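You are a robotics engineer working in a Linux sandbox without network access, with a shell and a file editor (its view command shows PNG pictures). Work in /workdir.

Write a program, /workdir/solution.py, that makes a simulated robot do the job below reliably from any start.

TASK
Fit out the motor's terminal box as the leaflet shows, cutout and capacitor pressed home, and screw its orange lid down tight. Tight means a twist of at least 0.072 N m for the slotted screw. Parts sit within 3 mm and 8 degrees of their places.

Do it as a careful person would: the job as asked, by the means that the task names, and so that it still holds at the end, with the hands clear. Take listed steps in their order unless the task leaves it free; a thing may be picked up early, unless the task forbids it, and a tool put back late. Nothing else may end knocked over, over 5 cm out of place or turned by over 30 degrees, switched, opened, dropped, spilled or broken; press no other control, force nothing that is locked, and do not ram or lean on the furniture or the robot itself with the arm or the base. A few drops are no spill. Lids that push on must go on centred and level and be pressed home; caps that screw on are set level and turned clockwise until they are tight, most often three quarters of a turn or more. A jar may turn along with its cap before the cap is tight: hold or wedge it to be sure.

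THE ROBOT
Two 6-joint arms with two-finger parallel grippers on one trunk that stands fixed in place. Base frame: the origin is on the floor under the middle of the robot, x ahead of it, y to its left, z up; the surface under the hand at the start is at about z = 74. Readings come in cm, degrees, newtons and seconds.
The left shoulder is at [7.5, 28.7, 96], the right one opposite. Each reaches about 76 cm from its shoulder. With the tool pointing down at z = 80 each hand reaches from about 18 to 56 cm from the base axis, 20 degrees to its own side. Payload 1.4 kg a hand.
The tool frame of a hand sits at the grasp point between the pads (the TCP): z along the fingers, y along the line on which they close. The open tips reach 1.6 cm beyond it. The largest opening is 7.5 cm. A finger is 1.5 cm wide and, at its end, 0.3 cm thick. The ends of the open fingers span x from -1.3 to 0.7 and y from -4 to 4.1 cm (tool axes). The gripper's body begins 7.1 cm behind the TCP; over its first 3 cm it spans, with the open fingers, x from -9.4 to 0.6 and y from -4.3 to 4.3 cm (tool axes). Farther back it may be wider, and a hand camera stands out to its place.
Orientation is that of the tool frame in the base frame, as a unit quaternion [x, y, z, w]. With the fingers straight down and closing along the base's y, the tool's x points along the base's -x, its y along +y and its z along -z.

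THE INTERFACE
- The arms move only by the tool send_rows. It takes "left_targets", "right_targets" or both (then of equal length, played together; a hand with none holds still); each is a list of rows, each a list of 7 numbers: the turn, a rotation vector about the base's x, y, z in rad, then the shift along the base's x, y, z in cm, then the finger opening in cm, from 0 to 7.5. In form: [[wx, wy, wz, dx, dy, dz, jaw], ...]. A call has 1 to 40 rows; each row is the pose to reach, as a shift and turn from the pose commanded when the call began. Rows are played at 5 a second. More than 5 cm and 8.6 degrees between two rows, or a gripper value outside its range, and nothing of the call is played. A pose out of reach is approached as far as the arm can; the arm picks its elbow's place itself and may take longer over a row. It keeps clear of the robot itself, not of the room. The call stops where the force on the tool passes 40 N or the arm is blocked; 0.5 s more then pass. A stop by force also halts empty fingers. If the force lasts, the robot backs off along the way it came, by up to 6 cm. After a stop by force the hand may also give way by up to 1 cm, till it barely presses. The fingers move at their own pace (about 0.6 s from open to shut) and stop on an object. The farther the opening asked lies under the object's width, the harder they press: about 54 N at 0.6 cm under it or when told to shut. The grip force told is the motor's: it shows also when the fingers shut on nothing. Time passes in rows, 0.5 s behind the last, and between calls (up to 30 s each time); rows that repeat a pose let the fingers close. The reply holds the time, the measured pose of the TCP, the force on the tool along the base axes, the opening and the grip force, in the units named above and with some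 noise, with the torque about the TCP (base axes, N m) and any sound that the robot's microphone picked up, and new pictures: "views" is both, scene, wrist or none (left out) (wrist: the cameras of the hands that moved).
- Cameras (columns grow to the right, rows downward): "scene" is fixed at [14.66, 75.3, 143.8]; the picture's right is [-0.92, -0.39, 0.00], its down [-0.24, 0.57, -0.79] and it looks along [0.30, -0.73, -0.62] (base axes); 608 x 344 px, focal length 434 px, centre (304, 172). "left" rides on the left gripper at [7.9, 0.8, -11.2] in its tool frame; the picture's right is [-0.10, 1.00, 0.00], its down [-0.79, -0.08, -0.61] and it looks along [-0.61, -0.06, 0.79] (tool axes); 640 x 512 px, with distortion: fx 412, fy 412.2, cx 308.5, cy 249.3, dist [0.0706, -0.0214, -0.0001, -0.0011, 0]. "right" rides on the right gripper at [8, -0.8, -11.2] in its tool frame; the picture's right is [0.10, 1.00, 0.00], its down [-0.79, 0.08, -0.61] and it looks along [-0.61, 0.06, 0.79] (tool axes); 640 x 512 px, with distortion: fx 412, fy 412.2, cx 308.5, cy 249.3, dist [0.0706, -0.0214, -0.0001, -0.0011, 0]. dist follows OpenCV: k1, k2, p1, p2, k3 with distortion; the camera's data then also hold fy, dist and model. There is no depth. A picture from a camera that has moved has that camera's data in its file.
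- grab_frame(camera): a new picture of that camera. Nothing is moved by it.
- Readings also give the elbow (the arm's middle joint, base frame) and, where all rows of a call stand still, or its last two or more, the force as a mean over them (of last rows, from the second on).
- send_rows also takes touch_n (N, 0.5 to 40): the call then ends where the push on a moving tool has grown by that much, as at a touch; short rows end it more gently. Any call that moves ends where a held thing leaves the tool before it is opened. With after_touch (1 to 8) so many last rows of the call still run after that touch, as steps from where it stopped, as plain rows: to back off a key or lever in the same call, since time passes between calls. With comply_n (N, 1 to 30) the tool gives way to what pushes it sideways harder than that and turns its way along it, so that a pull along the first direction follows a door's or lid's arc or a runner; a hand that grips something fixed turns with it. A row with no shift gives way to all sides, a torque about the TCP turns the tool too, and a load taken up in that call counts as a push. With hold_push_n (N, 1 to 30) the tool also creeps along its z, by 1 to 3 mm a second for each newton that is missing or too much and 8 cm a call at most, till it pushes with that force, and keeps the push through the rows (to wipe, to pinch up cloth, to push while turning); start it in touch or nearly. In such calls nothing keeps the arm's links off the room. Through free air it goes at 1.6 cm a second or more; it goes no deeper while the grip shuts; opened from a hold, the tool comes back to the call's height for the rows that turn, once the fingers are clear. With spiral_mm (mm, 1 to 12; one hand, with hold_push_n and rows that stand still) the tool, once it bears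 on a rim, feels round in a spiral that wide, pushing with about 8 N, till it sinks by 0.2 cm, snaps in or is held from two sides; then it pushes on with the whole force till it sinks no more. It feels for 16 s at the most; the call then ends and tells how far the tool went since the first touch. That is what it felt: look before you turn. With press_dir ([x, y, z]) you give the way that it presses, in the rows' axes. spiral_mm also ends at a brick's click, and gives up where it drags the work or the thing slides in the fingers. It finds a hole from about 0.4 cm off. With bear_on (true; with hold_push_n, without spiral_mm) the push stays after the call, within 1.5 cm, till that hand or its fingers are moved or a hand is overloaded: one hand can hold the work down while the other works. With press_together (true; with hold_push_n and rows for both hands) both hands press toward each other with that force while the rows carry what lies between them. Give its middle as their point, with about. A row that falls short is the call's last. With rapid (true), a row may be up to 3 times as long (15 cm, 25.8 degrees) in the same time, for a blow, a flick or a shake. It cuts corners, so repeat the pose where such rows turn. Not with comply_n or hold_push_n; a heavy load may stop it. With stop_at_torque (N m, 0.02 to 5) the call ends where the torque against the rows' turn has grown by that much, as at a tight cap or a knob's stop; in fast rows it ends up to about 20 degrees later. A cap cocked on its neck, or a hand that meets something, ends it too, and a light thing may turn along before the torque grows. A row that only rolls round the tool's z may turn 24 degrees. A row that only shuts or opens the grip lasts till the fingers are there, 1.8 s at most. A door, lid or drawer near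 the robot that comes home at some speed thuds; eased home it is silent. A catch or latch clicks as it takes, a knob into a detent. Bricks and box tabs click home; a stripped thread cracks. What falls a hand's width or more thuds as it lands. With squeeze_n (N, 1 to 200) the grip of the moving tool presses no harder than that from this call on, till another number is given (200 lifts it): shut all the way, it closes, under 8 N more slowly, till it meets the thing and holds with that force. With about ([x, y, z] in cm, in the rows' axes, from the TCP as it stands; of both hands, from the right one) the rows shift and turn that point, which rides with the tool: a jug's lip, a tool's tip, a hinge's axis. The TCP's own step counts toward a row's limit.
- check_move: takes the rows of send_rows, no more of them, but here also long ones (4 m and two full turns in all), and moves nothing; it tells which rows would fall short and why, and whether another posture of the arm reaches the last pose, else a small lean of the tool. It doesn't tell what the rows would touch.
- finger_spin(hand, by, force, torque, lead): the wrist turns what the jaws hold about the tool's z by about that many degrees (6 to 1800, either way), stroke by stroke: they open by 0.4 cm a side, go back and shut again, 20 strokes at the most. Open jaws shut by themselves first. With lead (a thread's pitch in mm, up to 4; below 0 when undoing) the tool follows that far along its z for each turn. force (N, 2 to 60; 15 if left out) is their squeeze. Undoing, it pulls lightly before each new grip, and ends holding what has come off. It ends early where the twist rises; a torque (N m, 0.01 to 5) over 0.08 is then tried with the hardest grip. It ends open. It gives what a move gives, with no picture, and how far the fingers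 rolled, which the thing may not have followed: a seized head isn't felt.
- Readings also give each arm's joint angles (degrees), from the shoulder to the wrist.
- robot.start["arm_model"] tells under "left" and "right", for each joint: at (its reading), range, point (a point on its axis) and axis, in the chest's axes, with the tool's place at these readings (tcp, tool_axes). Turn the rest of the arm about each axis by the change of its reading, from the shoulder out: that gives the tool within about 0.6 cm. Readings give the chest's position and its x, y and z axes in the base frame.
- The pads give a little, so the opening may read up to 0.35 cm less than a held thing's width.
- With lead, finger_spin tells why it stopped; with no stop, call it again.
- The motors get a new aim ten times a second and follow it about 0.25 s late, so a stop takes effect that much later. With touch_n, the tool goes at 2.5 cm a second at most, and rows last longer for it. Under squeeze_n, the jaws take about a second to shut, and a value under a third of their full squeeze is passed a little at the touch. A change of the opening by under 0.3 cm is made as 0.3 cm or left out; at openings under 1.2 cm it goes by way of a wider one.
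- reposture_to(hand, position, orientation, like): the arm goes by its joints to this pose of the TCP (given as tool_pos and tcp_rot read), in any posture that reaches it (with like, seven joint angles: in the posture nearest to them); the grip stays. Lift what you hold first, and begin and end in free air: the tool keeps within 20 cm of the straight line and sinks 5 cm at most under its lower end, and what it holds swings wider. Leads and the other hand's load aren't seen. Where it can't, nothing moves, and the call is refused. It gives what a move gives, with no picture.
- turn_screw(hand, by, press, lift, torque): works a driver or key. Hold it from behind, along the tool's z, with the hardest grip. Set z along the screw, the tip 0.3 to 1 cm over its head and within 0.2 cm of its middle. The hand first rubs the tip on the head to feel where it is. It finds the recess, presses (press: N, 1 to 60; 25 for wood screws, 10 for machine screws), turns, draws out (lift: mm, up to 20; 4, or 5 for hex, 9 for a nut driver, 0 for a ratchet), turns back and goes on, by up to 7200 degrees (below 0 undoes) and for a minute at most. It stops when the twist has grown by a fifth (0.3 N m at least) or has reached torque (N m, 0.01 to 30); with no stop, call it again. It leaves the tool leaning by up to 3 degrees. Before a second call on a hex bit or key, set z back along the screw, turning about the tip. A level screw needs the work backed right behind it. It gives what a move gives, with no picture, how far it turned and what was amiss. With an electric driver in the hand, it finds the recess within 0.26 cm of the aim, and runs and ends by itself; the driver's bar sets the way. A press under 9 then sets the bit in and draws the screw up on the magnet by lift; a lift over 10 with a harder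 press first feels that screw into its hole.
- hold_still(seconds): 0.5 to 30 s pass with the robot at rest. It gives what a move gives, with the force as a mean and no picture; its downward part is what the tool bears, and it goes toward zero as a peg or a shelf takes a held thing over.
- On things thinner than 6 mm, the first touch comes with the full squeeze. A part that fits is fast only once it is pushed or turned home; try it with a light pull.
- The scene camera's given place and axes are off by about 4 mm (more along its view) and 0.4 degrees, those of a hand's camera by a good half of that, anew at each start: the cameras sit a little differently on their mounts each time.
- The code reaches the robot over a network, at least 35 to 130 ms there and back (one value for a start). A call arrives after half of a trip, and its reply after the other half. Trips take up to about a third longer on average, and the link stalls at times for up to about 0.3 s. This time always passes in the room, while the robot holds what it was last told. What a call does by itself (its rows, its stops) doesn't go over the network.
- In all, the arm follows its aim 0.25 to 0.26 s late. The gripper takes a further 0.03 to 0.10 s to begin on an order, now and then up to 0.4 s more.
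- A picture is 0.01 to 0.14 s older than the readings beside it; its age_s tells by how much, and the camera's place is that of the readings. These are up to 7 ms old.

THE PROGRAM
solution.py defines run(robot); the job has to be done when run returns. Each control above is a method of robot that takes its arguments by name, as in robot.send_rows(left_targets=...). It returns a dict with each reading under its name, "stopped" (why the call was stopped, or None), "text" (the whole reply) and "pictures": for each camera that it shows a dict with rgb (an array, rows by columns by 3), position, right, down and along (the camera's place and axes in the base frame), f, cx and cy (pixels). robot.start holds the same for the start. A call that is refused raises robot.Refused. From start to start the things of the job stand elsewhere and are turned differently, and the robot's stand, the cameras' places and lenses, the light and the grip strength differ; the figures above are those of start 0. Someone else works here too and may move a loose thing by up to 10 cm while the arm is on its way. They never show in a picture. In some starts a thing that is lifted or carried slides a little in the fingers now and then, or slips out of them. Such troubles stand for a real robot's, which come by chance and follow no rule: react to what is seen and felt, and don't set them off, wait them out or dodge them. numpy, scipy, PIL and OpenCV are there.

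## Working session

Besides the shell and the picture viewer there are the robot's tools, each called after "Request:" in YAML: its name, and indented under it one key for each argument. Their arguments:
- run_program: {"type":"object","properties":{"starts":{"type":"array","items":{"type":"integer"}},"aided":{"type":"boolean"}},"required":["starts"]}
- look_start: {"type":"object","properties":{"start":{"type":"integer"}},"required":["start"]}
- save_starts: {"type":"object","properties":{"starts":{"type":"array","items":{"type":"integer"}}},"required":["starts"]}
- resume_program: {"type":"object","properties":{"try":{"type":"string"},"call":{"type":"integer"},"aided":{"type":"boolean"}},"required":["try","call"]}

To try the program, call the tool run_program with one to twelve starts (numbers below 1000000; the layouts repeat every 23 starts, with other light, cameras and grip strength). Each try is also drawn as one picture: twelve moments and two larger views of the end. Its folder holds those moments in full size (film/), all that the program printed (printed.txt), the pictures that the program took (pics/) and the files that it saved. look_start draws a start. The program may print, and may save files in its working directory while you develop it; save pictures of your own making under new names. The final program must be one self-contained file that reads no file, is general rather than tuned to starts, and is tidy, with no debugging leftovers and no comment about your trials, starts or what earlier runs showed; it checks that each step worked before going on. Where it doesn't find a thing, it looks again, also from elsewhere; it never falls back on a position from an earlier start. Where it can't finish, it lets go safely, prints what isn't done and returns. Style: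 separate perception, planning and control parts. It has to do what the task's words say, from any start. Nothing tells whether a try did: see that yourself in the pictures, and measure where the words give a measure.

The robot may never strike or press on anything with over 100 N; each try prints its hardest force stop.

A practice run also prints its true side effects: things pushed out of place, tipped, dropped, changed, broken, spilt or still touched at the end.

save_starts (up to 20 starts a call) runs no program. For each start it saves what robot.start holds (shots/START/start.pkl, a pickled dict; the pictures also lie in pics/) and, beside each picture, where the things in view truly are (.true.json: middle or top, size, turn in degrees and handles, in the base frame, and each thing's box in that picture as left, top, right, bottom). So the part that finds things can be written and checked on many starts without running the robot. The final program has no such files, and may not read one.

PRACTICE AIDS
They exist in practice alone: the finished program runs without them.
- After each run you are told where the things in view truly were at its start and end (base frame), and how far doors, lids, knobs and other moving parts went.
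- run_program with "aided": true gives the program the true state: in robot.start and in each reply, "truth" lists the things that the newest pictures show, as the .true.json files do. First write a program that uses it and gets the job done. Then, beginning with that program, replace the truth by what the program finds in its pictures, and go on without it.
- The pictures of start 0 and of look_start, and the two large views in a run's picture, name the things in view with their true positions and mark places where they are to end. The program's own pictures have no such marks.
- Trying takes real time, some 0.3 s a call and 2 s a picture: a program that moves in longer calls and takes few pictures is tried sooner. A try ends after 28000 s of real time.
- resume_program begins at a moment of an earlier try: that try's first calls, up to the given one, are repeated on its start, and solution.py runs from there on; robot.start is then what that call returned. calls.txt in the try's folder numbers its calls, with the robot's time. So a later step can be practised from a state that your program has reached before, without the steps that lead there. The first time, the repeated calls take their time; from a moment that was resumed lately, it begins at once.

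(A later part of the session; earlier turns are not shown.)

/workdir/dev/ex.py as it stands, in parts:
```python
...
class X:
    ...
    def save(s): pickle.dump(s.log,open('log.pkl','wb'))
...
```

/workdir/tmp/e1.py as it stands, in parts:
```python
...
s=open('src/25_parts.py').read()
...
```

```bash
cd /workdir && cat src/60_job.py; ls tools; head -5 runs/095_start222/calls.txt | cut -c1-300; grep -n -i "stop" runs/095_start230/calls.txt | grep -v torque | cut -c1-250 | head -20; ls runs/095_start222/pics | head -5; ls runs/095_start222/pics | wc -l; ls runs/095_start222/film
```

```text
# ======================================================================================
# The job.
# ======================================================================================

PARKED = {"left": np.radians([50, -25, 105, 70, 0, 0]), "right": np.radians([-50, -25, 105, 70, 0, 0])}
ABOVE_ALL = TABLE_Z + 22
TIGHT_TORQUE, STROKE_PRESS, FIRM_PRESS, HARDEST_STROKE = 0.075, 0.25, 0.55, 0.95


class Workcell:
    """The two arms and all that is known about the bench; moves the arms through free air and looks."""

    def __init__(self, robot):
        self.robot, self.rng = robot, np.random.default_rng(0)
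        self.hands = {name: Hand(robot, name) for name in HANDS}
        self.usable, self.out = list(self.hands.values()), list(self.hands.values())
        self.box, self.clutter, self.scene = None, None, None
        self.loose, self.placed, self.views, self.sightings = [], [], [], {}
        self.load, self.lost, self.impostors, self.lid_slip, self.astray = None, [], [], 0.0, False

    def space(self, hand, without=None, planned=True):
        """The room for a hand, with the other arm parked or, if not planned ahead, where it is."""
        other = next(h for h in self.hands.values() if h is not hand)
        things = arm_obstacles(other.arm, PARKED[other.name] if planned else other.posture, FULL_OPENING)
        if self.box is not None:
            things += motor_obstacles(self.box, self.clutter.slack / 2 if self.clutter else 0)
        if self.clutter is None:
            return Space(hand.arm, things, ABOVE_ALL)
        things += [o for part, seat in self.placed for o in part_obstacles(part, self.box @ seat)]
        things += [o for thing in self.loose if thing is not without for o in part_obstacles(thing.part, thing.pose)]
        return Space(hand.arm, things + [self.clutter], misses=hand.misses)

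    def drive(self, hand, posture, jaw=None):
        """Moves straight away from what is near, sets the jaws, and goes on to come straight down to a posture."""
        if not hand.anchored:
            hand.anchor()
        jaw, space = hand.jaw if jaw is None else jaw, self.space(hand, planned=False)
        carried = [carried_balls(self.load.part, self.load.grip)] if self.load and self.load.hand is hand else []
        now, then = (np.vstack([hand_balls(hand.name, opening), *carried]) for opening in (hand.opening, max(jaw, 0) or hand.opening))
        out, back = way_out(space, hand.posture, now, np.vstack([now, then])), way_out(space, posture, then, then)
        path = plan_path(space, out[-1], back[-1], then, self.rng)
        if path is None:
            raise Trouble(f"no free path for the {hand.name} arm")
        hand.lead = np.zeros(6)
        if len(out) > 1:
            hand.follow([*out[1:], out[-1]])
        if abs(jaw - hand.jaw) > 0.1:
            hand.set_jaw(jaw)
        hand.follow([*path, *back[::-1], posture, posture])

    def park(self, hand):
        if hand in self.out:
            self.drive(hand, PARKED[hand.name])
            self.out.remove(hand)

    def travel(self, hand, posture, jaw=None):
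        """Moves a hand to a posture, with the other one out of the way."""
        for other in [h for h in self.out if h is not hand]:
            self.park(other)
        self.out = [hand]
        self.drive(hand, posture, jaw)

    def visit(self, hand, postures):
        """Takes a picture from each of the postures that can be reached."""
        views = []
        for posture in tour(postures, hand.posture):
            try:
                self.travel(hand, posture, FULL_OPENING)
            except Trouble:
                continue
            views.append(hand.look())
        return views

    def view_box(self, hand, count):
        space, middle = self.space(hand), self.box[:3, 3] - Z
        for distances in ((21, 32), (30, 45)):
            postures, cost = viewpoints(space, middle, distances, self.rng, 55, keep=1500)
            if len(postures) > 10:
                break
        used = [view.read for view, fit in self.sightings.items() if fit and view.hand == hand.name]
        self.views += self.visit(hand, spread_out(postures, cost, count, used))

    def calibrate(self):
        """Fits both arms' models and the box's pose to all pictures so far."""
        for hand in self.hands.values():
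            own = [view for view in self.views if view.hand == hand.name]
            if len(own) > 2:
                hand.mount = find_mount(own[-12:])
        for view in self.views:
            if view not in self.sightings:
                fit = sight_box(self.hands[view.hand].place(view))
                self.sightings[view] = fit and Fit(inverse(view.pose) @ fit.pose, fit.information)
        seen = {view: fit for view, fit in self.sightings.items() if fit}
        if not seen:
            raise Trouble("the terminal box is not where it was seen")
        poses = np.array([view.pose @ fit.pose for view, fit in seen.items()])
        apart = np.linalg.norm(poses[:, None, :3, 3] - poses[:, :3, 3], axis=2) + angle_between(poses[:, None], poses) / 3
        middle = int(apart.sum(1).argmin())
        seen = dict(item for item, near in zip(seen.items(), apart[middle] < 12) if near)
        self.box = frame(rz(heading(poses[middle, :3, 0])), (*poses[middle, :2, 3], RIM_Z))
        rows = [(view.hand, view.read, self.hands[view.hand].mount @ fit.pose, fit) for view, fit in seen.items()]
        arms, self.box, misses = calibrate(rows, self.box)
        for hand in self.hands.values():
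            hand.arm = arms[hand.name]
            hand.wood = wood_colour([view for view in self.views if view.hand == hand.name], self.box)
        for view in self.views:
            self.hands[view.hand].place(view)
        good = [row[0] for row, miss in zip(rows, misses) if miss < 6]
        self.usable = [hand for hand in self.hands.values() if good.count(hand.name) > 1]
        return misses

    def find_box(self):
        """Looks for the box with the scene camera and, if that doesn't show it, with the hands' cameras."""
        self.scene = View(self.robot.grab_frame(camera="scene")["pictures"]["scene"])
        score, pose = max((search_box(v) for v in (self.scene, View(self.robot.start["pictures"]["scene"]))), key=first)
        for bearing in (0, -35, 35, -70, 70):
            for hand in self.hands.values():
                if score > 0.45:
                    self.box = pose
                    return
                self.views += self.visit(hand, [np.radians([bearing, -15, 85, 70, 0, 0])])
                score, pose = search_box(self.views[-1])
        raise Trouble("the terminal box was not found")

    def follow_box(self, seen):
        """Takes over a sighting of the box that differs by more than the calibration's errors: it was pushed."""
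        self.astray = False
        if abs(wrap(heading(seen[:3, 0]) - heading(self.box[:3, 0]))) > 1.5 or np.linalg.norm((seen - self.box)[:2, 3]) > 1.1:
            self.box = frame(rz(heading(seen[:3, 0])), (*seen[:2, 3], RIM_Z))

    def bench_points(self, spacing=4.0, radius=44.0):
        steps = np.arange(-radius, radius + 1, spacing)
        points = np.array([(x, y, 0) for x in steps for y in steps if np.hypot(x, y) < radius])
        points += (*self.box[:2, 3], TABLE_Z)
        reach = np.min([np.linalg.norm(points[:, :2] - base[:2], axis=1) for base in ARM_BASE.values()], 0)
        return points[(reach < 78) & (points[:, 0] > -15)]

    def lenses(self):
        return {view.hand: view for view in self.views if view.opening > FULL_OPENING - 0.5}

    def survey(self):
        for hand in self.hands.values():
            self.park(hand)
        self.find_box()
        for hand in self.hands.values():
            self.view_box(hand, 5)
        self.calibrate()
        spaces = [self.space(hand) for hand in self.usable]
        sweep = plan_sweep(spaces, self.lenses(), self.views, self.bench_points(), self.box, self.rng)
        for hand in sorted(self.usable, key=lambda h: h not in self.out):
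            self.views += self.visit(hand, sweep[hand.name])
        self.calibrate()

    def map_bench(self, wanted):
        self.clutter, self.loose = Clutter(self.box), []
        self.take_stock(self.study(self.views), wanted, [])

    def study(self, views):
        """Enters pictures into the map, and returns the groups of spots that they show."""
        spots = []
        for view in views:
            self.clutter.carve(view)
            spots += find_spots(view, self.box)
        self.clutter.rebuild()
        return group_spots([spot for spot in spots if self.clutter.on_top(spot.place)])

    def take_stock(self, groups, wanted, known, least=0.0):
        """Adds the wanted parts that are found among the groups of spots, other than known things."""
        known = known + [thing for thing in self.impostors if thing.part in wanted]
        found = assign([g for g in groups if not any(thing.shows_as(g[0]) for thing in known)], wanted, self.box)
        found = [thing for thing in found if thing.score > least]
        for thing in found:
            self.clutter.explained[thing] = self.clutter.footprint(thing.part.shape, thing.pose)
        self.clutter.rebuild()
        self.loose += found
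        return found

    def look_at(self, place, distance, earlier=(), along=None, steepest=50.0, show=None):
        """A picture of a place from a side unlike those of earlier ones. If possible it is taken along a level
        direction, either way, and shows some given points past the fingers."""

        def judge(lens, cameras):
            sights = unit(place - cameras[:, :3, 3])
            cost = sum(3 * np.exp(-8 * np.sum((sights - unit(place - view.pose[:3, 3])) ** 2, 1)) for view in earlier)
            if along is not None:
                cost -= 8 * np.minimum(np.abs(sights @ along), 0.9 * np.sin(np.radians(steepest)))
            if show is not None:
                cost += 8 * np.mean(~lens.sees(lens.lens(apply(inverse(cameras), show)), 10), 1)
            return cost

        for distances in ((distance, 1.3 * distance), (1.3 * distance, 2 * distance), (2 * distance, 2 * distance + 20)):
            options = []
            for hand in self.usable:
                own = functools.partial(judge, self.lenses()[hand.name])
                postures, cost = viewpoints(self.space(hand), place, distances, self.rng, steepest, own)
                cost += 0.01 * np.linalg.norm((postures - hand.posture) * JOINT_REACH, axis=1) + 0.4 * (hand not in self.out)
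                options += [(cost[k], hand, postures[k]) for k in np.argsort(cost)[:2]]
            for _, hand, posture in sorted(options, key=first):
                seen = self.visit(hand, [posture])
                if seen:
                    return seen[0]
        raise Trouble(f"no view of {np.round(place[:2])} can be had")

    def touching(self, thing):
        """The other loose parts that lie against one."""
        body, others = apply(thing.pose, thing.part.shape.points), [t for t in self.loose if t is not thing]
        return [t for t in others if min(o.distance(body).min() for o in part_obstacles(t.part, t.pose)) < 0.7]

    def inspect(self, thing):
        """Looks at a loose part from close by till it is clear how it lies; returns whether it is still there."""
        part, views, spots, seen = thing.part, [], [], None
        if thing.on_box():
            return True
        for _ in range(4):
            along = thing.pose[:3, 1] if part is CAPACITOR else None
            views.append(self.look_at(thing.pose[:3, 3], max(17, 3.2 * part.radius), views, along))
            spots += [g[0] for g in self.study([mask_out(views[-1], self.touching(thing))]) if thing.shows_as(g[0])]
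            seen = spots and recognise(sorted(spots, key=lambda spot: -spot.clearness), part, self.box)
            end_on = seen and part is SCREW and seen.rest > 0 and len(spots) < 2
            if seen and not end_on and seen.score > 0.6 and seen.lead > (0.1 if part is CAPACITOR else 0.03):
                break
            if not seen and len(views) > 1:
                break
        if not seen or seen.score < 0.55:
            self.impostors += [thing] if seen else []
            self.lose(thing)
            return False
        thing.rest, thing.pose = seen.rest, seen.pose
        return True

    def lose(self, thing):
        self.loose.remove(thing)
        self.lost.append(thing.pose[:3, 3])
        self.clutter.explained.pop(thing, None)
        self.clutter.rebuild()

    def untangle(self, views, part):
        """Looks for a part that lies against another loose one, which may have been moved there."""
        kinds = [kind for kind in PARTS if kind is not part and any(thing.part is kind for thing in self.loose)]
        self.take_stock(self.study(views), kinds, self.loose, 0.6)
        groups = self.study([mask_out(view, self.loose) for view in views])
        return self.take_stock(groups, [part], [thing for thing in self.loose if thing.part is part])

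    def search(self, part):
        """Looks for a part around the place where something was lost, and then all over the bench."""
        views = []
        while self.lost:
            place = np.array([*self.lost.pop()[:2], TABLE_Z])
            for _ in range(3):
                with contextlib.suppress(Trouble):
                    views.append(self.look_at(place, 28, views))
                if self.take_stock(self.study(views), [part], self.loose):
                    return
            if self.untangle(views, part):
                return
        sweep = plan_sweep([self.space(h) for h in self.usable], self.lenses(), views, self.bench_points(), self.box, self.rng)
        for hand in sorted(self.usable, key=lambda h: h not in self.out):
            views += self.visit(hand, sweep[hand.name])
        if not self.take_stock(self.study(views), [part], self.loose):
            self.untangle(views, part)

    def locate(self, part):
        """A loose part of this kind that has just been seen from close by."""
        for searches in range(5):
            self.impostors = self.impostors if searches % 4 else []
            if searches:
                self.search(part)
            for thing in sorted((t for t in self.loose if t.part is part), key=lambda t: -t.score):
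                if self.inspect(thing):
                    return thing
        raise Missing(f"no {part.name} was found")
__pycache__
build.py
check.py
creep.py
ends.py
ins.py
lg.sh
lidstats.py
mode.sh
overrun.py
pickstats.py
plot.py
relstats.py
relstats2.py
screwstats.py
sheet.py
snaps.py
sub.py
tightstats.py
turns.py
zerr.py
1 2.8 s send_rows
2 6.6 s send_rows
3 6.6 s grab_frame
4 11.2 s send_rows
5 11.2 s grab_frame
000_left.json
000_left.png
000_right.json
000_right.png
000_scene.json
2856
00_0s.png
01_107s.png
02_461s.png
03_881s.png
04_1338s.png
05_2510s.png
06_3087s.png
07_4217s.png
08_5185s.png
09_6370s.png
10_8679s.png
11_9289s.png
```

```bash
cd /workdir; cat > tmp/sheet2.py <<'E'
import sys,glob,re,os
from PIL import Image,ImageDraw
run,t0,t1,n,out=sys.argv[1],float(sys.argv[2]),float(sys.argv[3]),int(sys.argv[4]),sys.argv[5]
calls=[l.split() for l in open(run+'/calls.txt')]
pics=sorted((int(os.path.basename(p).split('_')[0]),p) for p in glob.glob(run+'/pics/*.png'))
import json
grabs=[float(c[1]) for c in calls if c[3]=='grab_frame']
pics=[p for p in pics if p[0]>0]
sel=[(grabs[i] if i<len(grabs) else -1,p) for i,(k,p) in enumerate(pics)]
sel=[s for s in sel if t0<=s[0]<=t1]
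step=max(1,len(sel)/n); sel=[sel[int(i*step)] for i in range(min(n,len(sel)))]
W,H=320,256;cols=6
im=Image.new('RGB',(cols*W,((len(sel)+cols-1)//cols)*H))
for i,(t,p) in enumerate(sel):
    a=Image.open(p).convert('RGB').resize((W,H));ImageDraw.Draw(a).text((3,3),f"{t:.0f}s {os.path.basename(p)}",fill=(255,255,0));im.paste(a,(i%cols*W,i//cols*H))
im.save(out)
print(len(pics),len(grabs))
E
python tmp/sheet2.py runs/095_start222 430 900 36 tmp/s222.png; python tmp/sheet2.py runs/095_start230 1100 1800 36 tmp/s230.png; cat runs/095_start222/pics/005*.json | head -30 | tr -d '\n ' | cut -c1-600
```

```text
1425 1425
893 893cat: 'runs/095_start222/pics/005*.json': No such file or directory
```

View /workdir/tmp/s222.png

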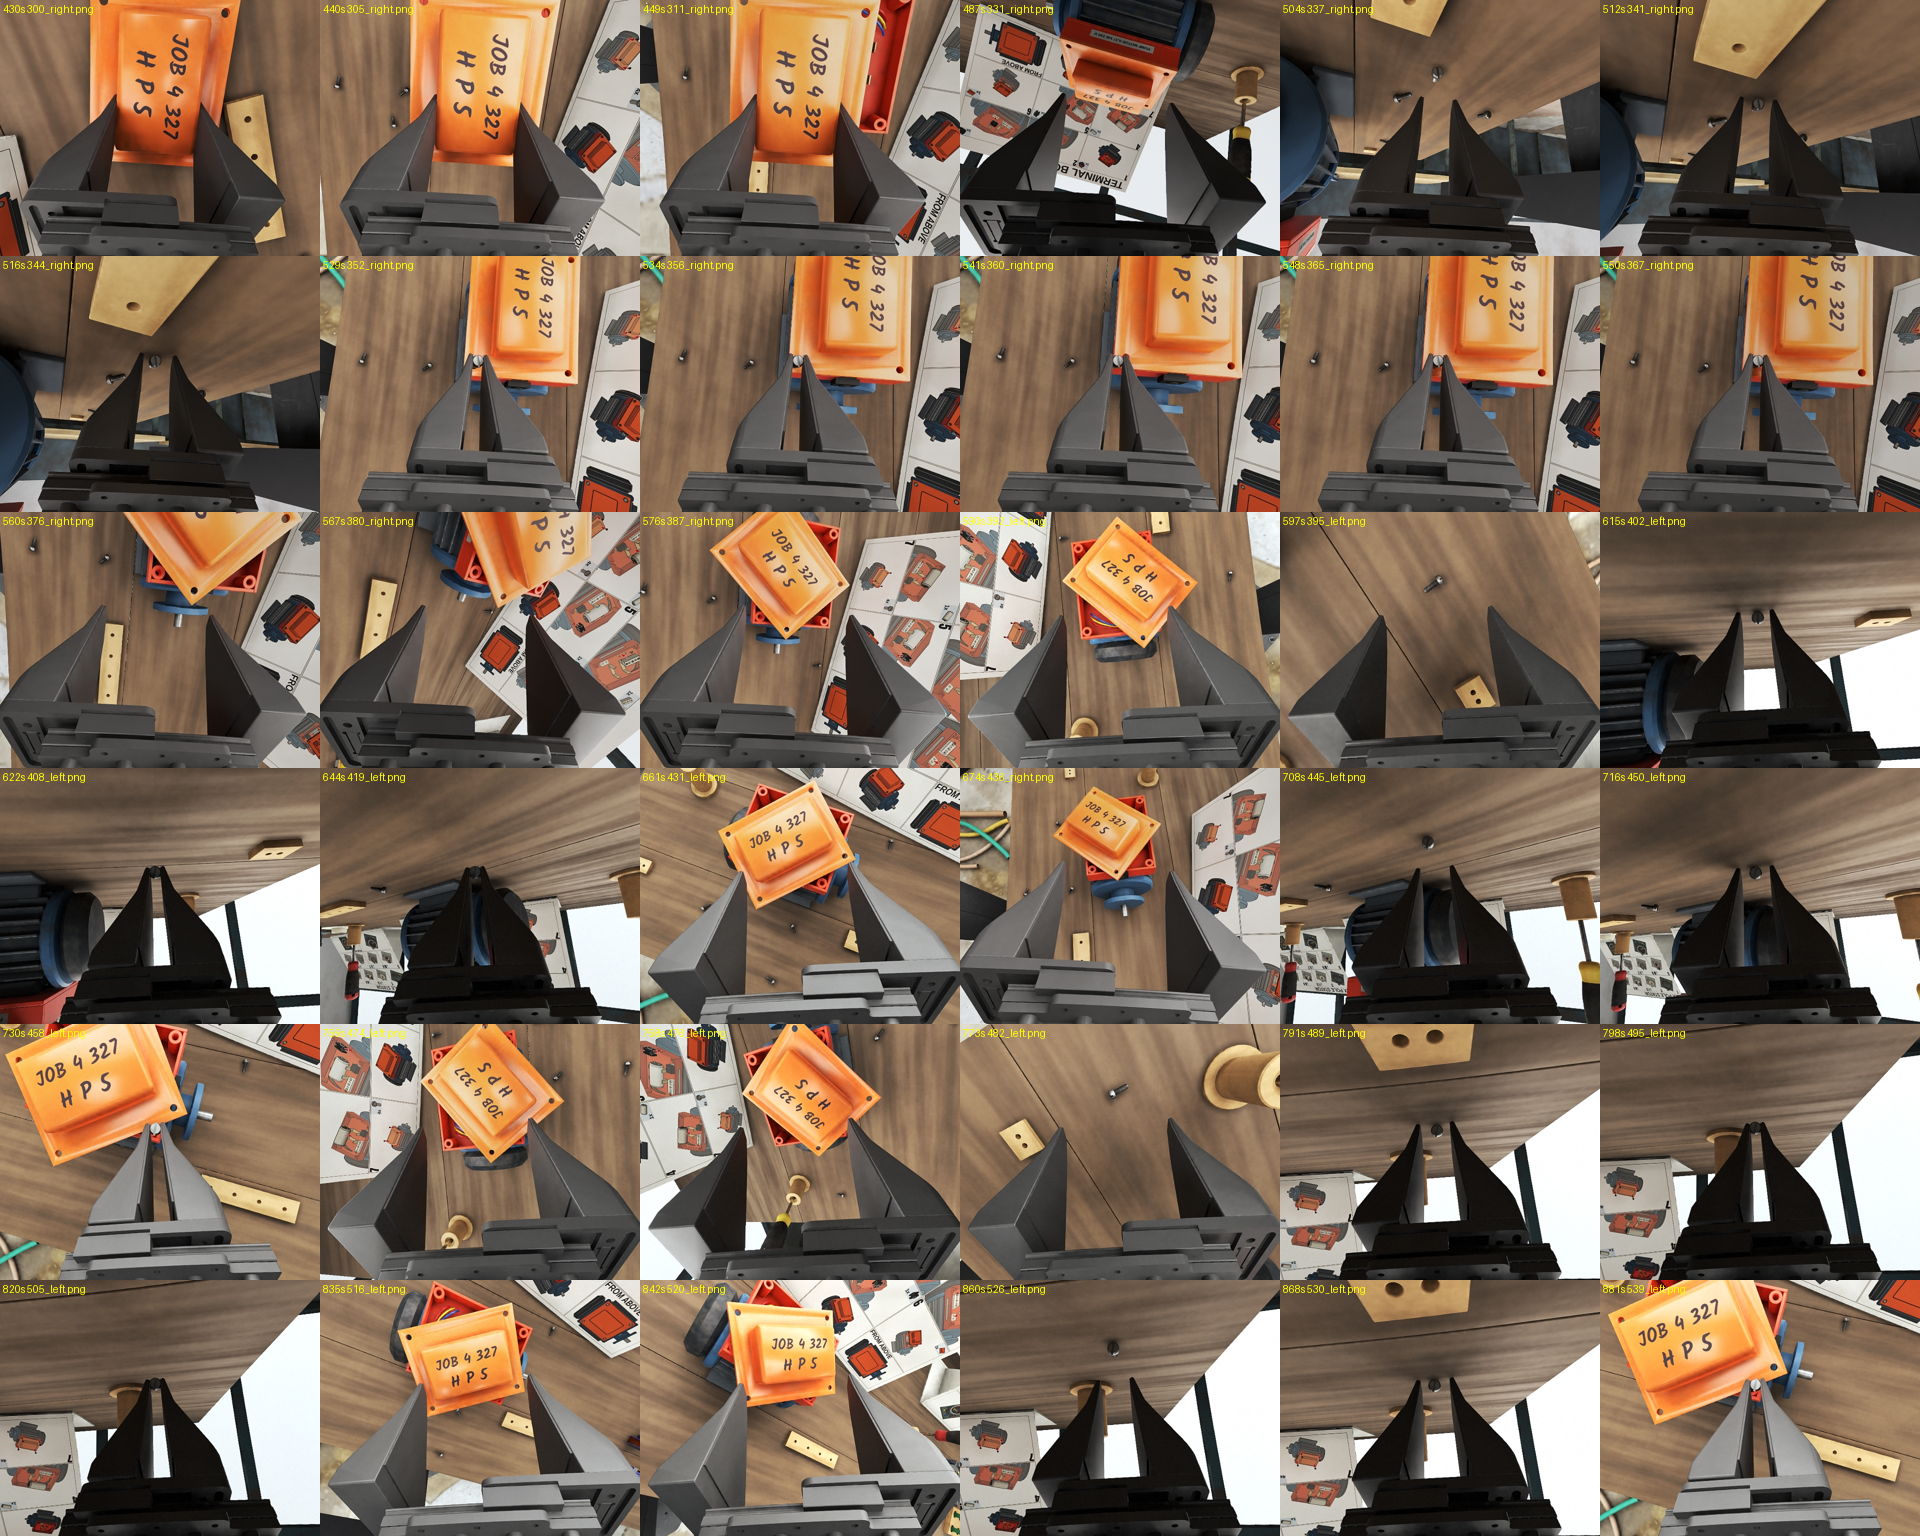

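View /workdir/tmp/s230.png

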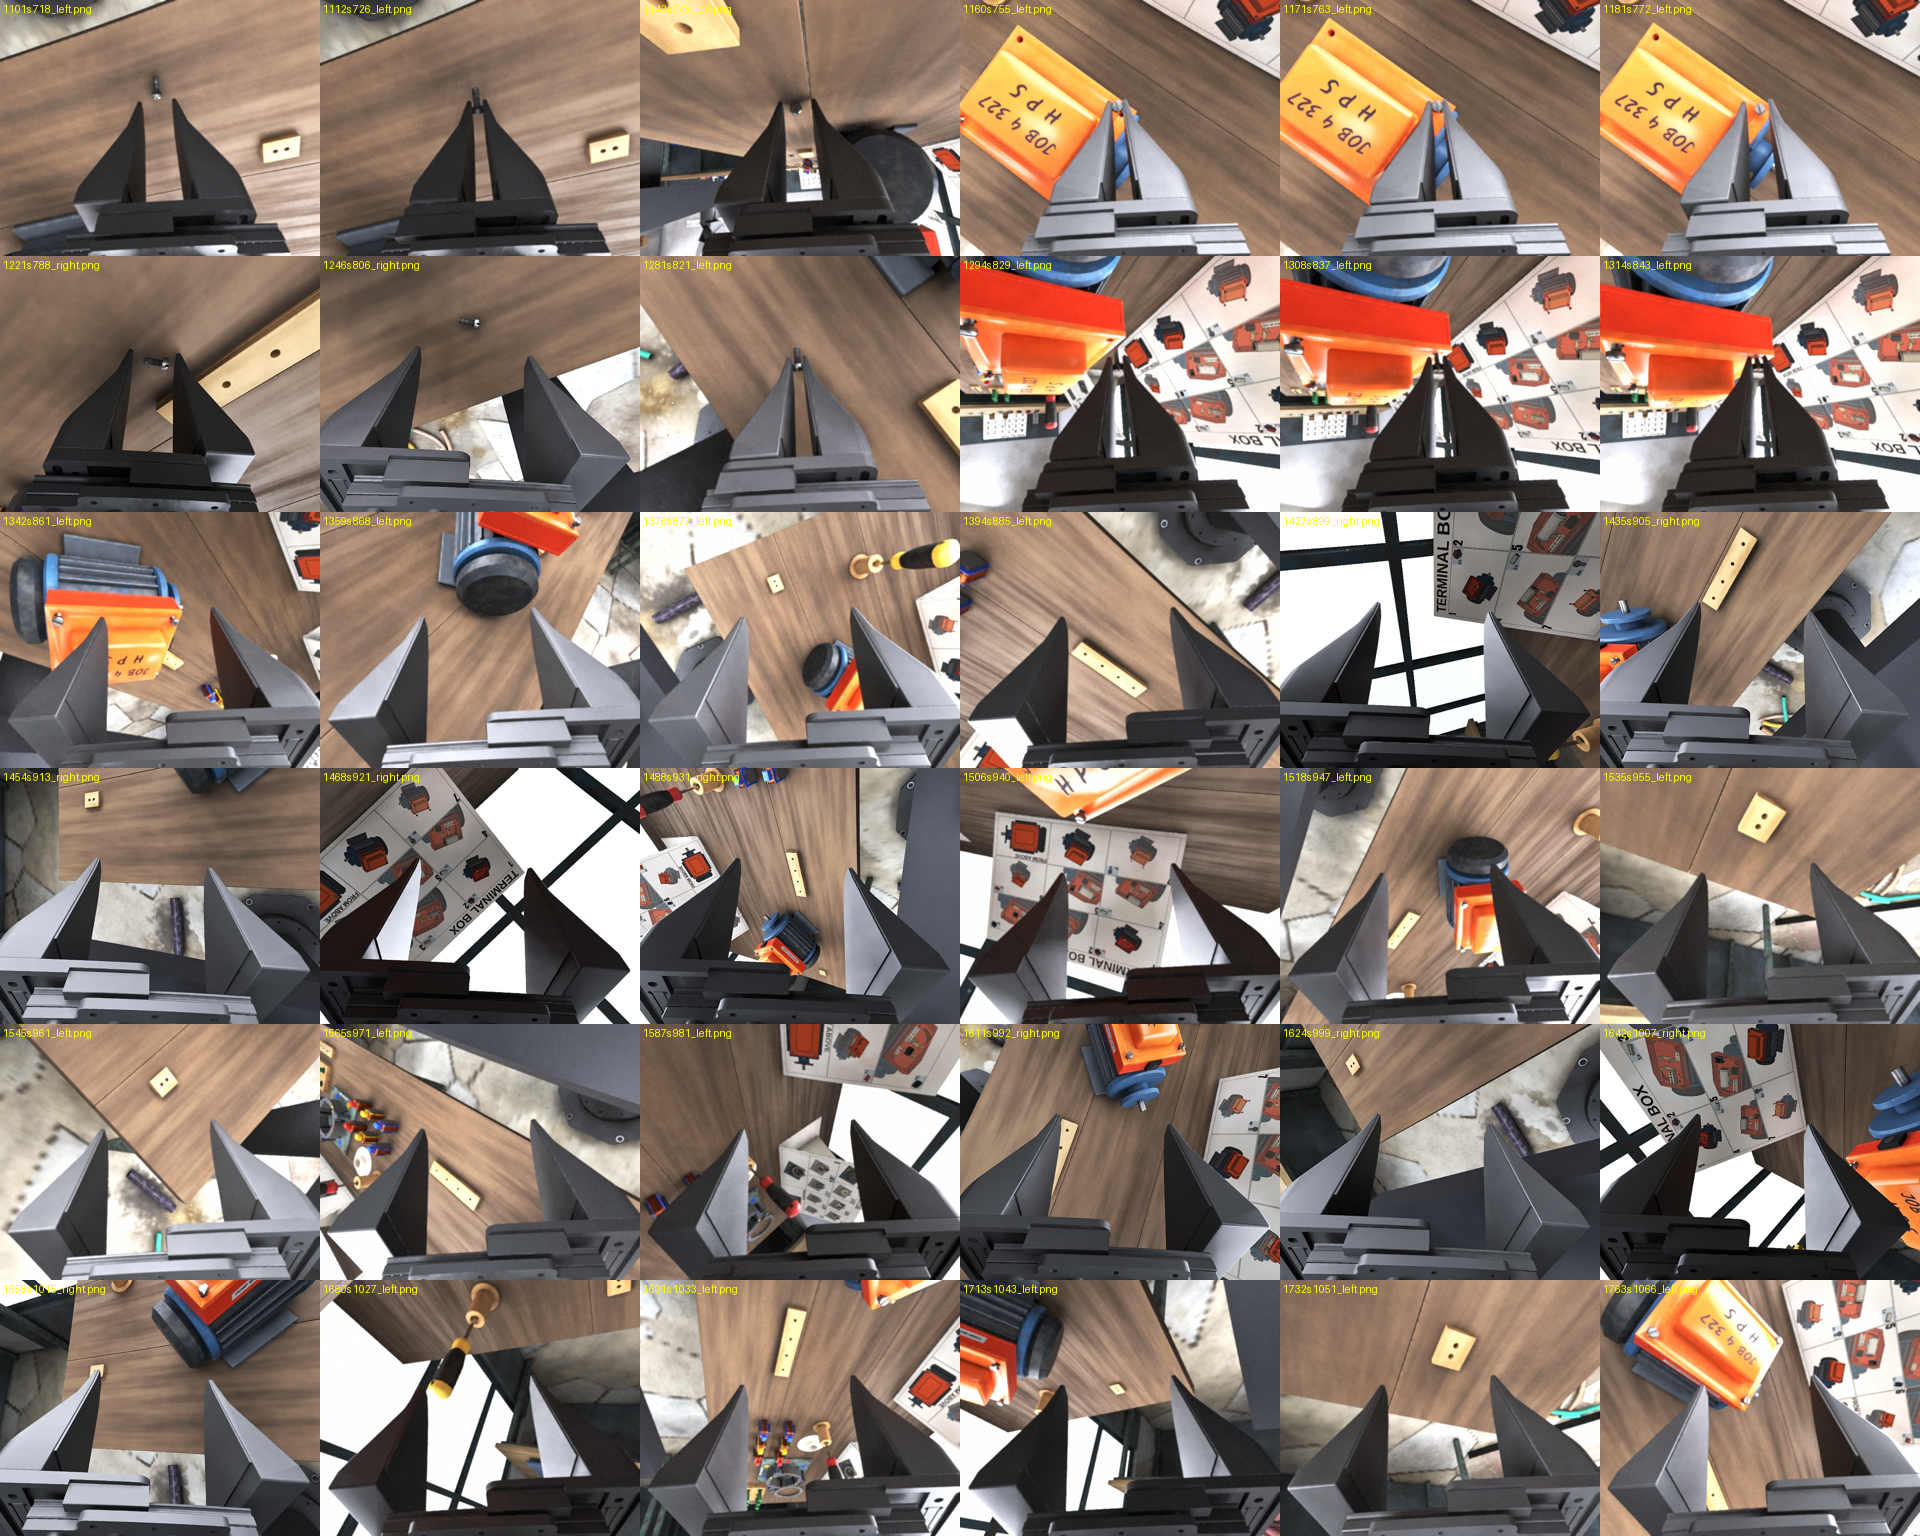

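```bash
cd /workdir && python tmp/sheet2.py runs/095_start222 527 570 12 tmp/s222.png; python tmp/sheet2.py runs/095_start230 1290 1360 18 tmp/s230.png; sed -n 360,382p runs/095_start222/calls.txt | tr '\n' ';'; echo; sed -n 826,866p runs/095_start230/calls.txt | tr '\n' ';'; echo; cat runs/095_start222/pics/367_right.json | tr -d '\n ' | cut -c1-900; echo; python - <<'E'
from PIL import Image
a=Image.open('/workdir/tmp/s222.png');b=Image.open('/workdir/tmp/s230.png')
im=Image.new('RGB',(a.width,a.height+b.height));im.paste(a,(0,0));im.paste(b,(0,a.height));im.save('/workdir/tmp/sboth.png')
E
cat src/50_control.py
```

```text
1425 1425
893 893
360 618.6 s grab_frame;361 619.7 s send_rows;362 620.7 s send_rows;363 621.6 s send_rows;364 621.7 s grab_frame;365 623.5 s send_rows;366 628.1 s send_rows;367 631.0 s send_rows;368 631.1 s grab_frame;369 632.3 s send_rows;370 633.3 s send_rows;371 635.5 s send_rows;372 640.0 s send_rows;373 643.8 s send_rows;374 643.8 s grab_frame;375 646.3 s send_rows;376 647.0 s send_rows;377 647.8 s send_rows;378 649.0 s send_rows;379 649.9 s send_rows;380 651.5 s send_rows;381 652.6 s send_rows;382 657.2 s send_rows;
826 1394.1 s send_rows;827 1394.1 s grab_frame;828 1399.1 s send_rows;829 1402.2 s send_rows;830 1402.3 s grab_frame;831 1407.1 s send_rows;832 1411.3 s send_rows;833 1416.0 s send_rows;834 1417.8 s send_rows;835 1417.8 s grab_frame;836 1422.5 s send_rows;837 1424.1 s send_rows;838 1424.1 s grab_frame;839 1427.3 s send_rows;840 1427.4 s grab_frame;841 1429.6 s send_rows;842 1429.6 s grab_frame;843 1433.4 s send_rows;844 1433.5 s grab_frame;845 1435.3 s send_rows;846 1435.3 s grab_frame;847 1437.7 s send_rows;848 1437.8 s grab_frame;849 1442.0 s send_rows;850 1442.1 s grab_frame;851 1450.7 s send_rows;852 1450.8 s grab_frame;853 1454.4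 s send_rows;854 1454.5 s grab_frame;855 1457.9 s send_rows;856 1457.9 s grab_frame;857 1461.3 s send_rows;858 1461.3 s grab_frame;859 1463.7 s send_rows;860 1463.8 s grab_frame;861 1467.6 s send_rows;862 1467.7 s grab_frame;863 1471.3 s send_rows;864 1471.3 s grab_frame;865 1476.5 s send_rows;866 1481.1 s send_rows;
{"position":[46.29,-8.6,104.18],"right":[0.9957,0.0851,0.0366],"down":[0.089,-0.9886,-0.1206],"along":[0.0259,0.1234,-0.992],"f":412.0,"cx":308.5,"cy":249.3,"fy":412.2,"dist":[0.0706,-0.0214,-0.0001,-0.0011,0],"model":"radial","age_s":0.045}



# ======================================================================================
# Control of one arm. Poses and postures are true ones: the readings corrected by the calibration.
# ======================================================================================

PLAY, STRAIGHTEST_ELBOW, MOST_GIVE = np.radians([1.1, 28.0, 10.0])
HARDEST_PRESS, EMPTY = 30, 0.25


class Trouble(Exception):
    """A step went wrong in a way that looking again and starting over may mend."""


class Stopped(Trouble):
    """The robot ended a call early."""


class Missing(Trouble):
    """A part was not found, or something else is wrong that starting over will not mend."""


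class Hand:
    def __init__(self, robot, name):
        self.robot, self.name = robot, name
        self.told, self.arm, self.mount, self.wood = Arm(name), Arm(name), CAMERA_MOUNT[name], None
        self.snapped, self.anchored, self.misses = False, True, []
        self.take(robot.start)
        self.command, self.lead = self.read.copy(), np.zeros(6)
        self.jaw = float(np.clip(self.opening, 0, FULL_OPENING))

    def take(self, reply):
        """Fuses the rounded joint angles and the rounded tool pose of a reply."""
        name, side = self.name, 1 if self.name == "left" else -1
        angles = np.radians(reply[name + "_joint angles"])[[0, 1, 3, 4, 5, 6]]
        joints = (angles - (0, 0, 0, 0, np.pi / 2, 0)) * (-side, 1, 1, 1, side, side)
        tool = frame(Rotation.from_quat(reply[name + "_tcp_rot"]).as_matrix(), reply[name + "_tool_pos"])
        model = self.told.forward(joints)
        miss = np.r_[log_rot(tool[:3, :3] @ model[:3, :3].T), tool[:3, 3] - model[:3, 3], np.zeros(6)]
        scale = np.r_[[1e-3] * 3, [7e-3] * 3, [6e-4] * 6]
        rows = np.vstack([self.told.jacobian(joints), np.eye(6)]) / scale[:, None]
        self.read = joints + np.linalg.lstsq(rows, miss / scale, rcond=None)[0]
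        self.opening, self.force = reply[name + "_opening"], np.array(reply[name + "_force"])
        self.reply = reply

    @property
    def posture(self):
        return self.read + self.arm.error(self.read)

    @property
    def pose(self):
        return self.arm.forward(self.posture)

    def play(self, commands, jaws, **options):
        """Plays one row for each command (joint angles as they are read)."""
        origin, tools = self.told.forward(self.command), self.told.forward(np.array(commands))
        rows = np.c_[log_rot(tools[:, :3, :3] @ origin[:3, :3].T), tools[:, :3, 3] - origin[:3, 3], jaws]
        try:
            self.take(self.robot.send_rows(**{self.name + "_targets": rows.tolist()}, **options))
        except self.robot.Refused as refusal:
            raise Stopped(f"a move was refused ({refusal})") from refusal
        self.command, self.jaw = commands[-1], jaws[-1]
        self.snapped |= "snap" in self.reply["text"] or "click" in self.reply["text"]
        if self.reply["stopped"] or "out of reach" in self.reply["text"]:
            reason = self.reply["stopped"] or f"a pose was out of the {self.name} arm's reach"
            self.anchor()
            raise Stopped(reason)

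    def anchor(self):
        """Commands the pose that is read. Rows count from the commanded pose, which a stop leaves unknown."""
        self.command, self.lead, self.anchored = self.read.copy(), np.zeros(6), False
        tool = self.told.forward(self.command)
        pose = {"position": tool[:3, 3].tolist(), "orientation": Rotation.from_matrix(tool[:3, :3]).as_quat().tolist()}
        with contextlib.suppress(self.robot.Refused):
            self.take(self.robot.reposture_to(hand=self.name, like=list(self.reply[self.name + "_joint angles"]), **pose))
            self.anchored = not self.reply["stopped"]

    def send(self, commands, pace=1.0, **options):
        """Goes through commands, split into rows of a length that the robot takes. The elbow is kept bent, as a
        stretched arm neither keeps its course nor reads forces well."""
        rows, last = [], self.command
        for command in commands:
            command = command + max(STRAIGHTEST_ELBOW - command[2], 0) * np.array([0, -0.5, 1, -0.5, 0, 0])
            probe = self.told.forward(last + (command - last) * np.linspace(0, 1, 9)[:, None])
            length = np.linalg.norm(np.diff(probe[:, :3, 3], axis=0), axis=1).max() * 8 / 3.5
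            turn = max(angle_between(probe[:-1], probe[1:]).max() * 8 / 8.0, np.degrees(np.abs(command - last).max()) / 9.0)
            count = int(max(length, turn) / pace) + 1
            rows += [last + (command - last) * k / count for k in range(1, count + 1)]
            last = command
        for first in range(0, len(rows), 20):
            self.play(rows[first : first + 20], [self.jaw] * len(rows[first : first + 20]), **options)

    def rest(self, rows=2):
        self.send([self.command] * rows)

    def follow(self, postures, pace=1.0, **options):
        self.send([q - self.arm.error(q - self.arm.offsets) + self.lead for q in postures], pace, **options)

    def reach(self, pose, pace=0.5, **options):
        """Goes straight to a pose."""
        here = self.pose
        turn, way = log_rot(pose[:3, :3] @ here[:3, :3].T), pose[:3, 3] - here[:3, 3]
        count = int(max(np.linalg.norm(way) / 3.0, np.degrees(np.linalg.norm(turn)) / 6.0) / pace) + 1
        shares = np.arange(1, count + 1) / count
        poses = np.array([frame(exp_rot(s * turn) @ here[:3, :3], here[:3, 3] + s * way) for s in shares])
        self.follow(self.arm.solve(poses), **options)

    def settle(self, pose, tolerance=(0.08, 0.08, 0.2), tries=4, point=(0, 0, TIP_Z)):
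        """Goes to a pose in free air and corrects the command till the arm has come to rest close to it."""
        goal = self.arm.solve(pose)
        for _ in range(tries):
            self.reach(pose)
            miss = (apply(pose, [point]) - apply(self.pose, [point]))[0]
            if np.all(np.abs(miss) < tolerance) and angle_between(pose, self.pose) < 1.0:
                return True
            self.lead = np.clip(self.lead + 0.7 * (goal - self.posture), -0.08, 0.08)
        return False

    def dip(self, pose, high, low):
        """Rises to one height over a pose and comes straight down to another. Every joint comes in from the same
        side each time, so that friction and play shift the landing by the same amount."""
        line = self.arm.solve(np.array([shift(z=z) @ pose for z in np.linspace(high, low, int((high - low) / 0.25) + 2)]))
        way = (line[0] - line[-1]) / (high - low)
        aside = np.where(way > 0, 1, -1) * np.maximum(PLAY - 0.7 * np.abs(way), 0) * (1, 0.3, 0, 0, 1, 1)
        self.lead = np.zeros(6)
        self.follow([line[0], line[0] + aside, line[0] + aside, line[0] + 0.3 * aside, line[0], *line, line[-1]])

    def land(self, pose, high, low, tries=6):
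        """Dips over a pose till the readings say that the tool is right above it; returns the pose commanded."""
        command = pose
        for count in range(tries):
            self.dip(command, high, low)
            miss = twist(inverse(self.pose) @ shift(z=low) @ pose)
            if np.linalg.norm(miss * (6, 6, 6, 1, 1, 0.4)) < 0.05 + 0.015 * count:
                break
            command = command @ from_twist(miss / (1 + 0.3 * count))
        return command

    def bear(self, pose, point, newtons, rows=2):
        """Pushes straight down at a point: each joint is commanded on by as much as it gives under that load.
        Returns False if it has to push less hard, as the robot would take the arm for blocked."""
        posture = self.arm.solve(pose)
        give = self.arm.give(posture, point, newtons)
        excess = max(np.abs(give).max() / MOST_GIVE, 1.0)
        self.follow([posture + give / excess] * rows, 0.5)
        return excess == 1.0

    def press(self, pose, point):
        """Pushes down harder and harder till something snaps: as far as it can by the joints' give, and from there
        on by letting the robot creep."""
        bearing = True
        for newtons in (*range(4, HARDEST_PRESS, 3), *[HARDEST_PRESS] * 5):
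            if self.snapped:
                break
            if bearing:
                bearing = self.bear(pose, point, newtons) and newtons < 24
            else:
                self.play([self.command] * 8, [self.jaw] * 8, hold_push_n=newtons, press_dir=[0, 0, -1])
                self.anchored = False
        if not self.anchored:
            self.anchor()

    def ease(self):
        """Takes back whatever the arm presses with."""
        self.lead = np.zeros(6)
        self.follow([self.posture], 0.5)

    def set_jaw(self, opening, squeeze=200):
        self.jaw = float(np.clip(opening, 0, FULL_OPENING))
        self.send([self.command], squeeze_n=squeeze)

    def look(self):
        view = View(self.robot.grab_frame(camera=self.name)["pictures"][self.name])
        view.read = self.told.solve(view.pose @ inverse(CAMERA_MOUNT[self.name]))
        view.hand, view.opening = self.name, self.opening
        return self.place(view)

    def place(self, view):
        """Gives one of this hand's views the camera pose that the present calibration implies."""
        view.tool = self.arm.forward(view.read + self.arm.error(view.read))
        view.pose, view.wood = view.tool @ self.mount, self.wood
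        view.blind = view.paint(finger_shape(view.opening, np.vstack([FINGER, FINGER_ROOT[1:]])), view.tool, 3)
        view.blind[BODY_ROW:] = True
        return view
```

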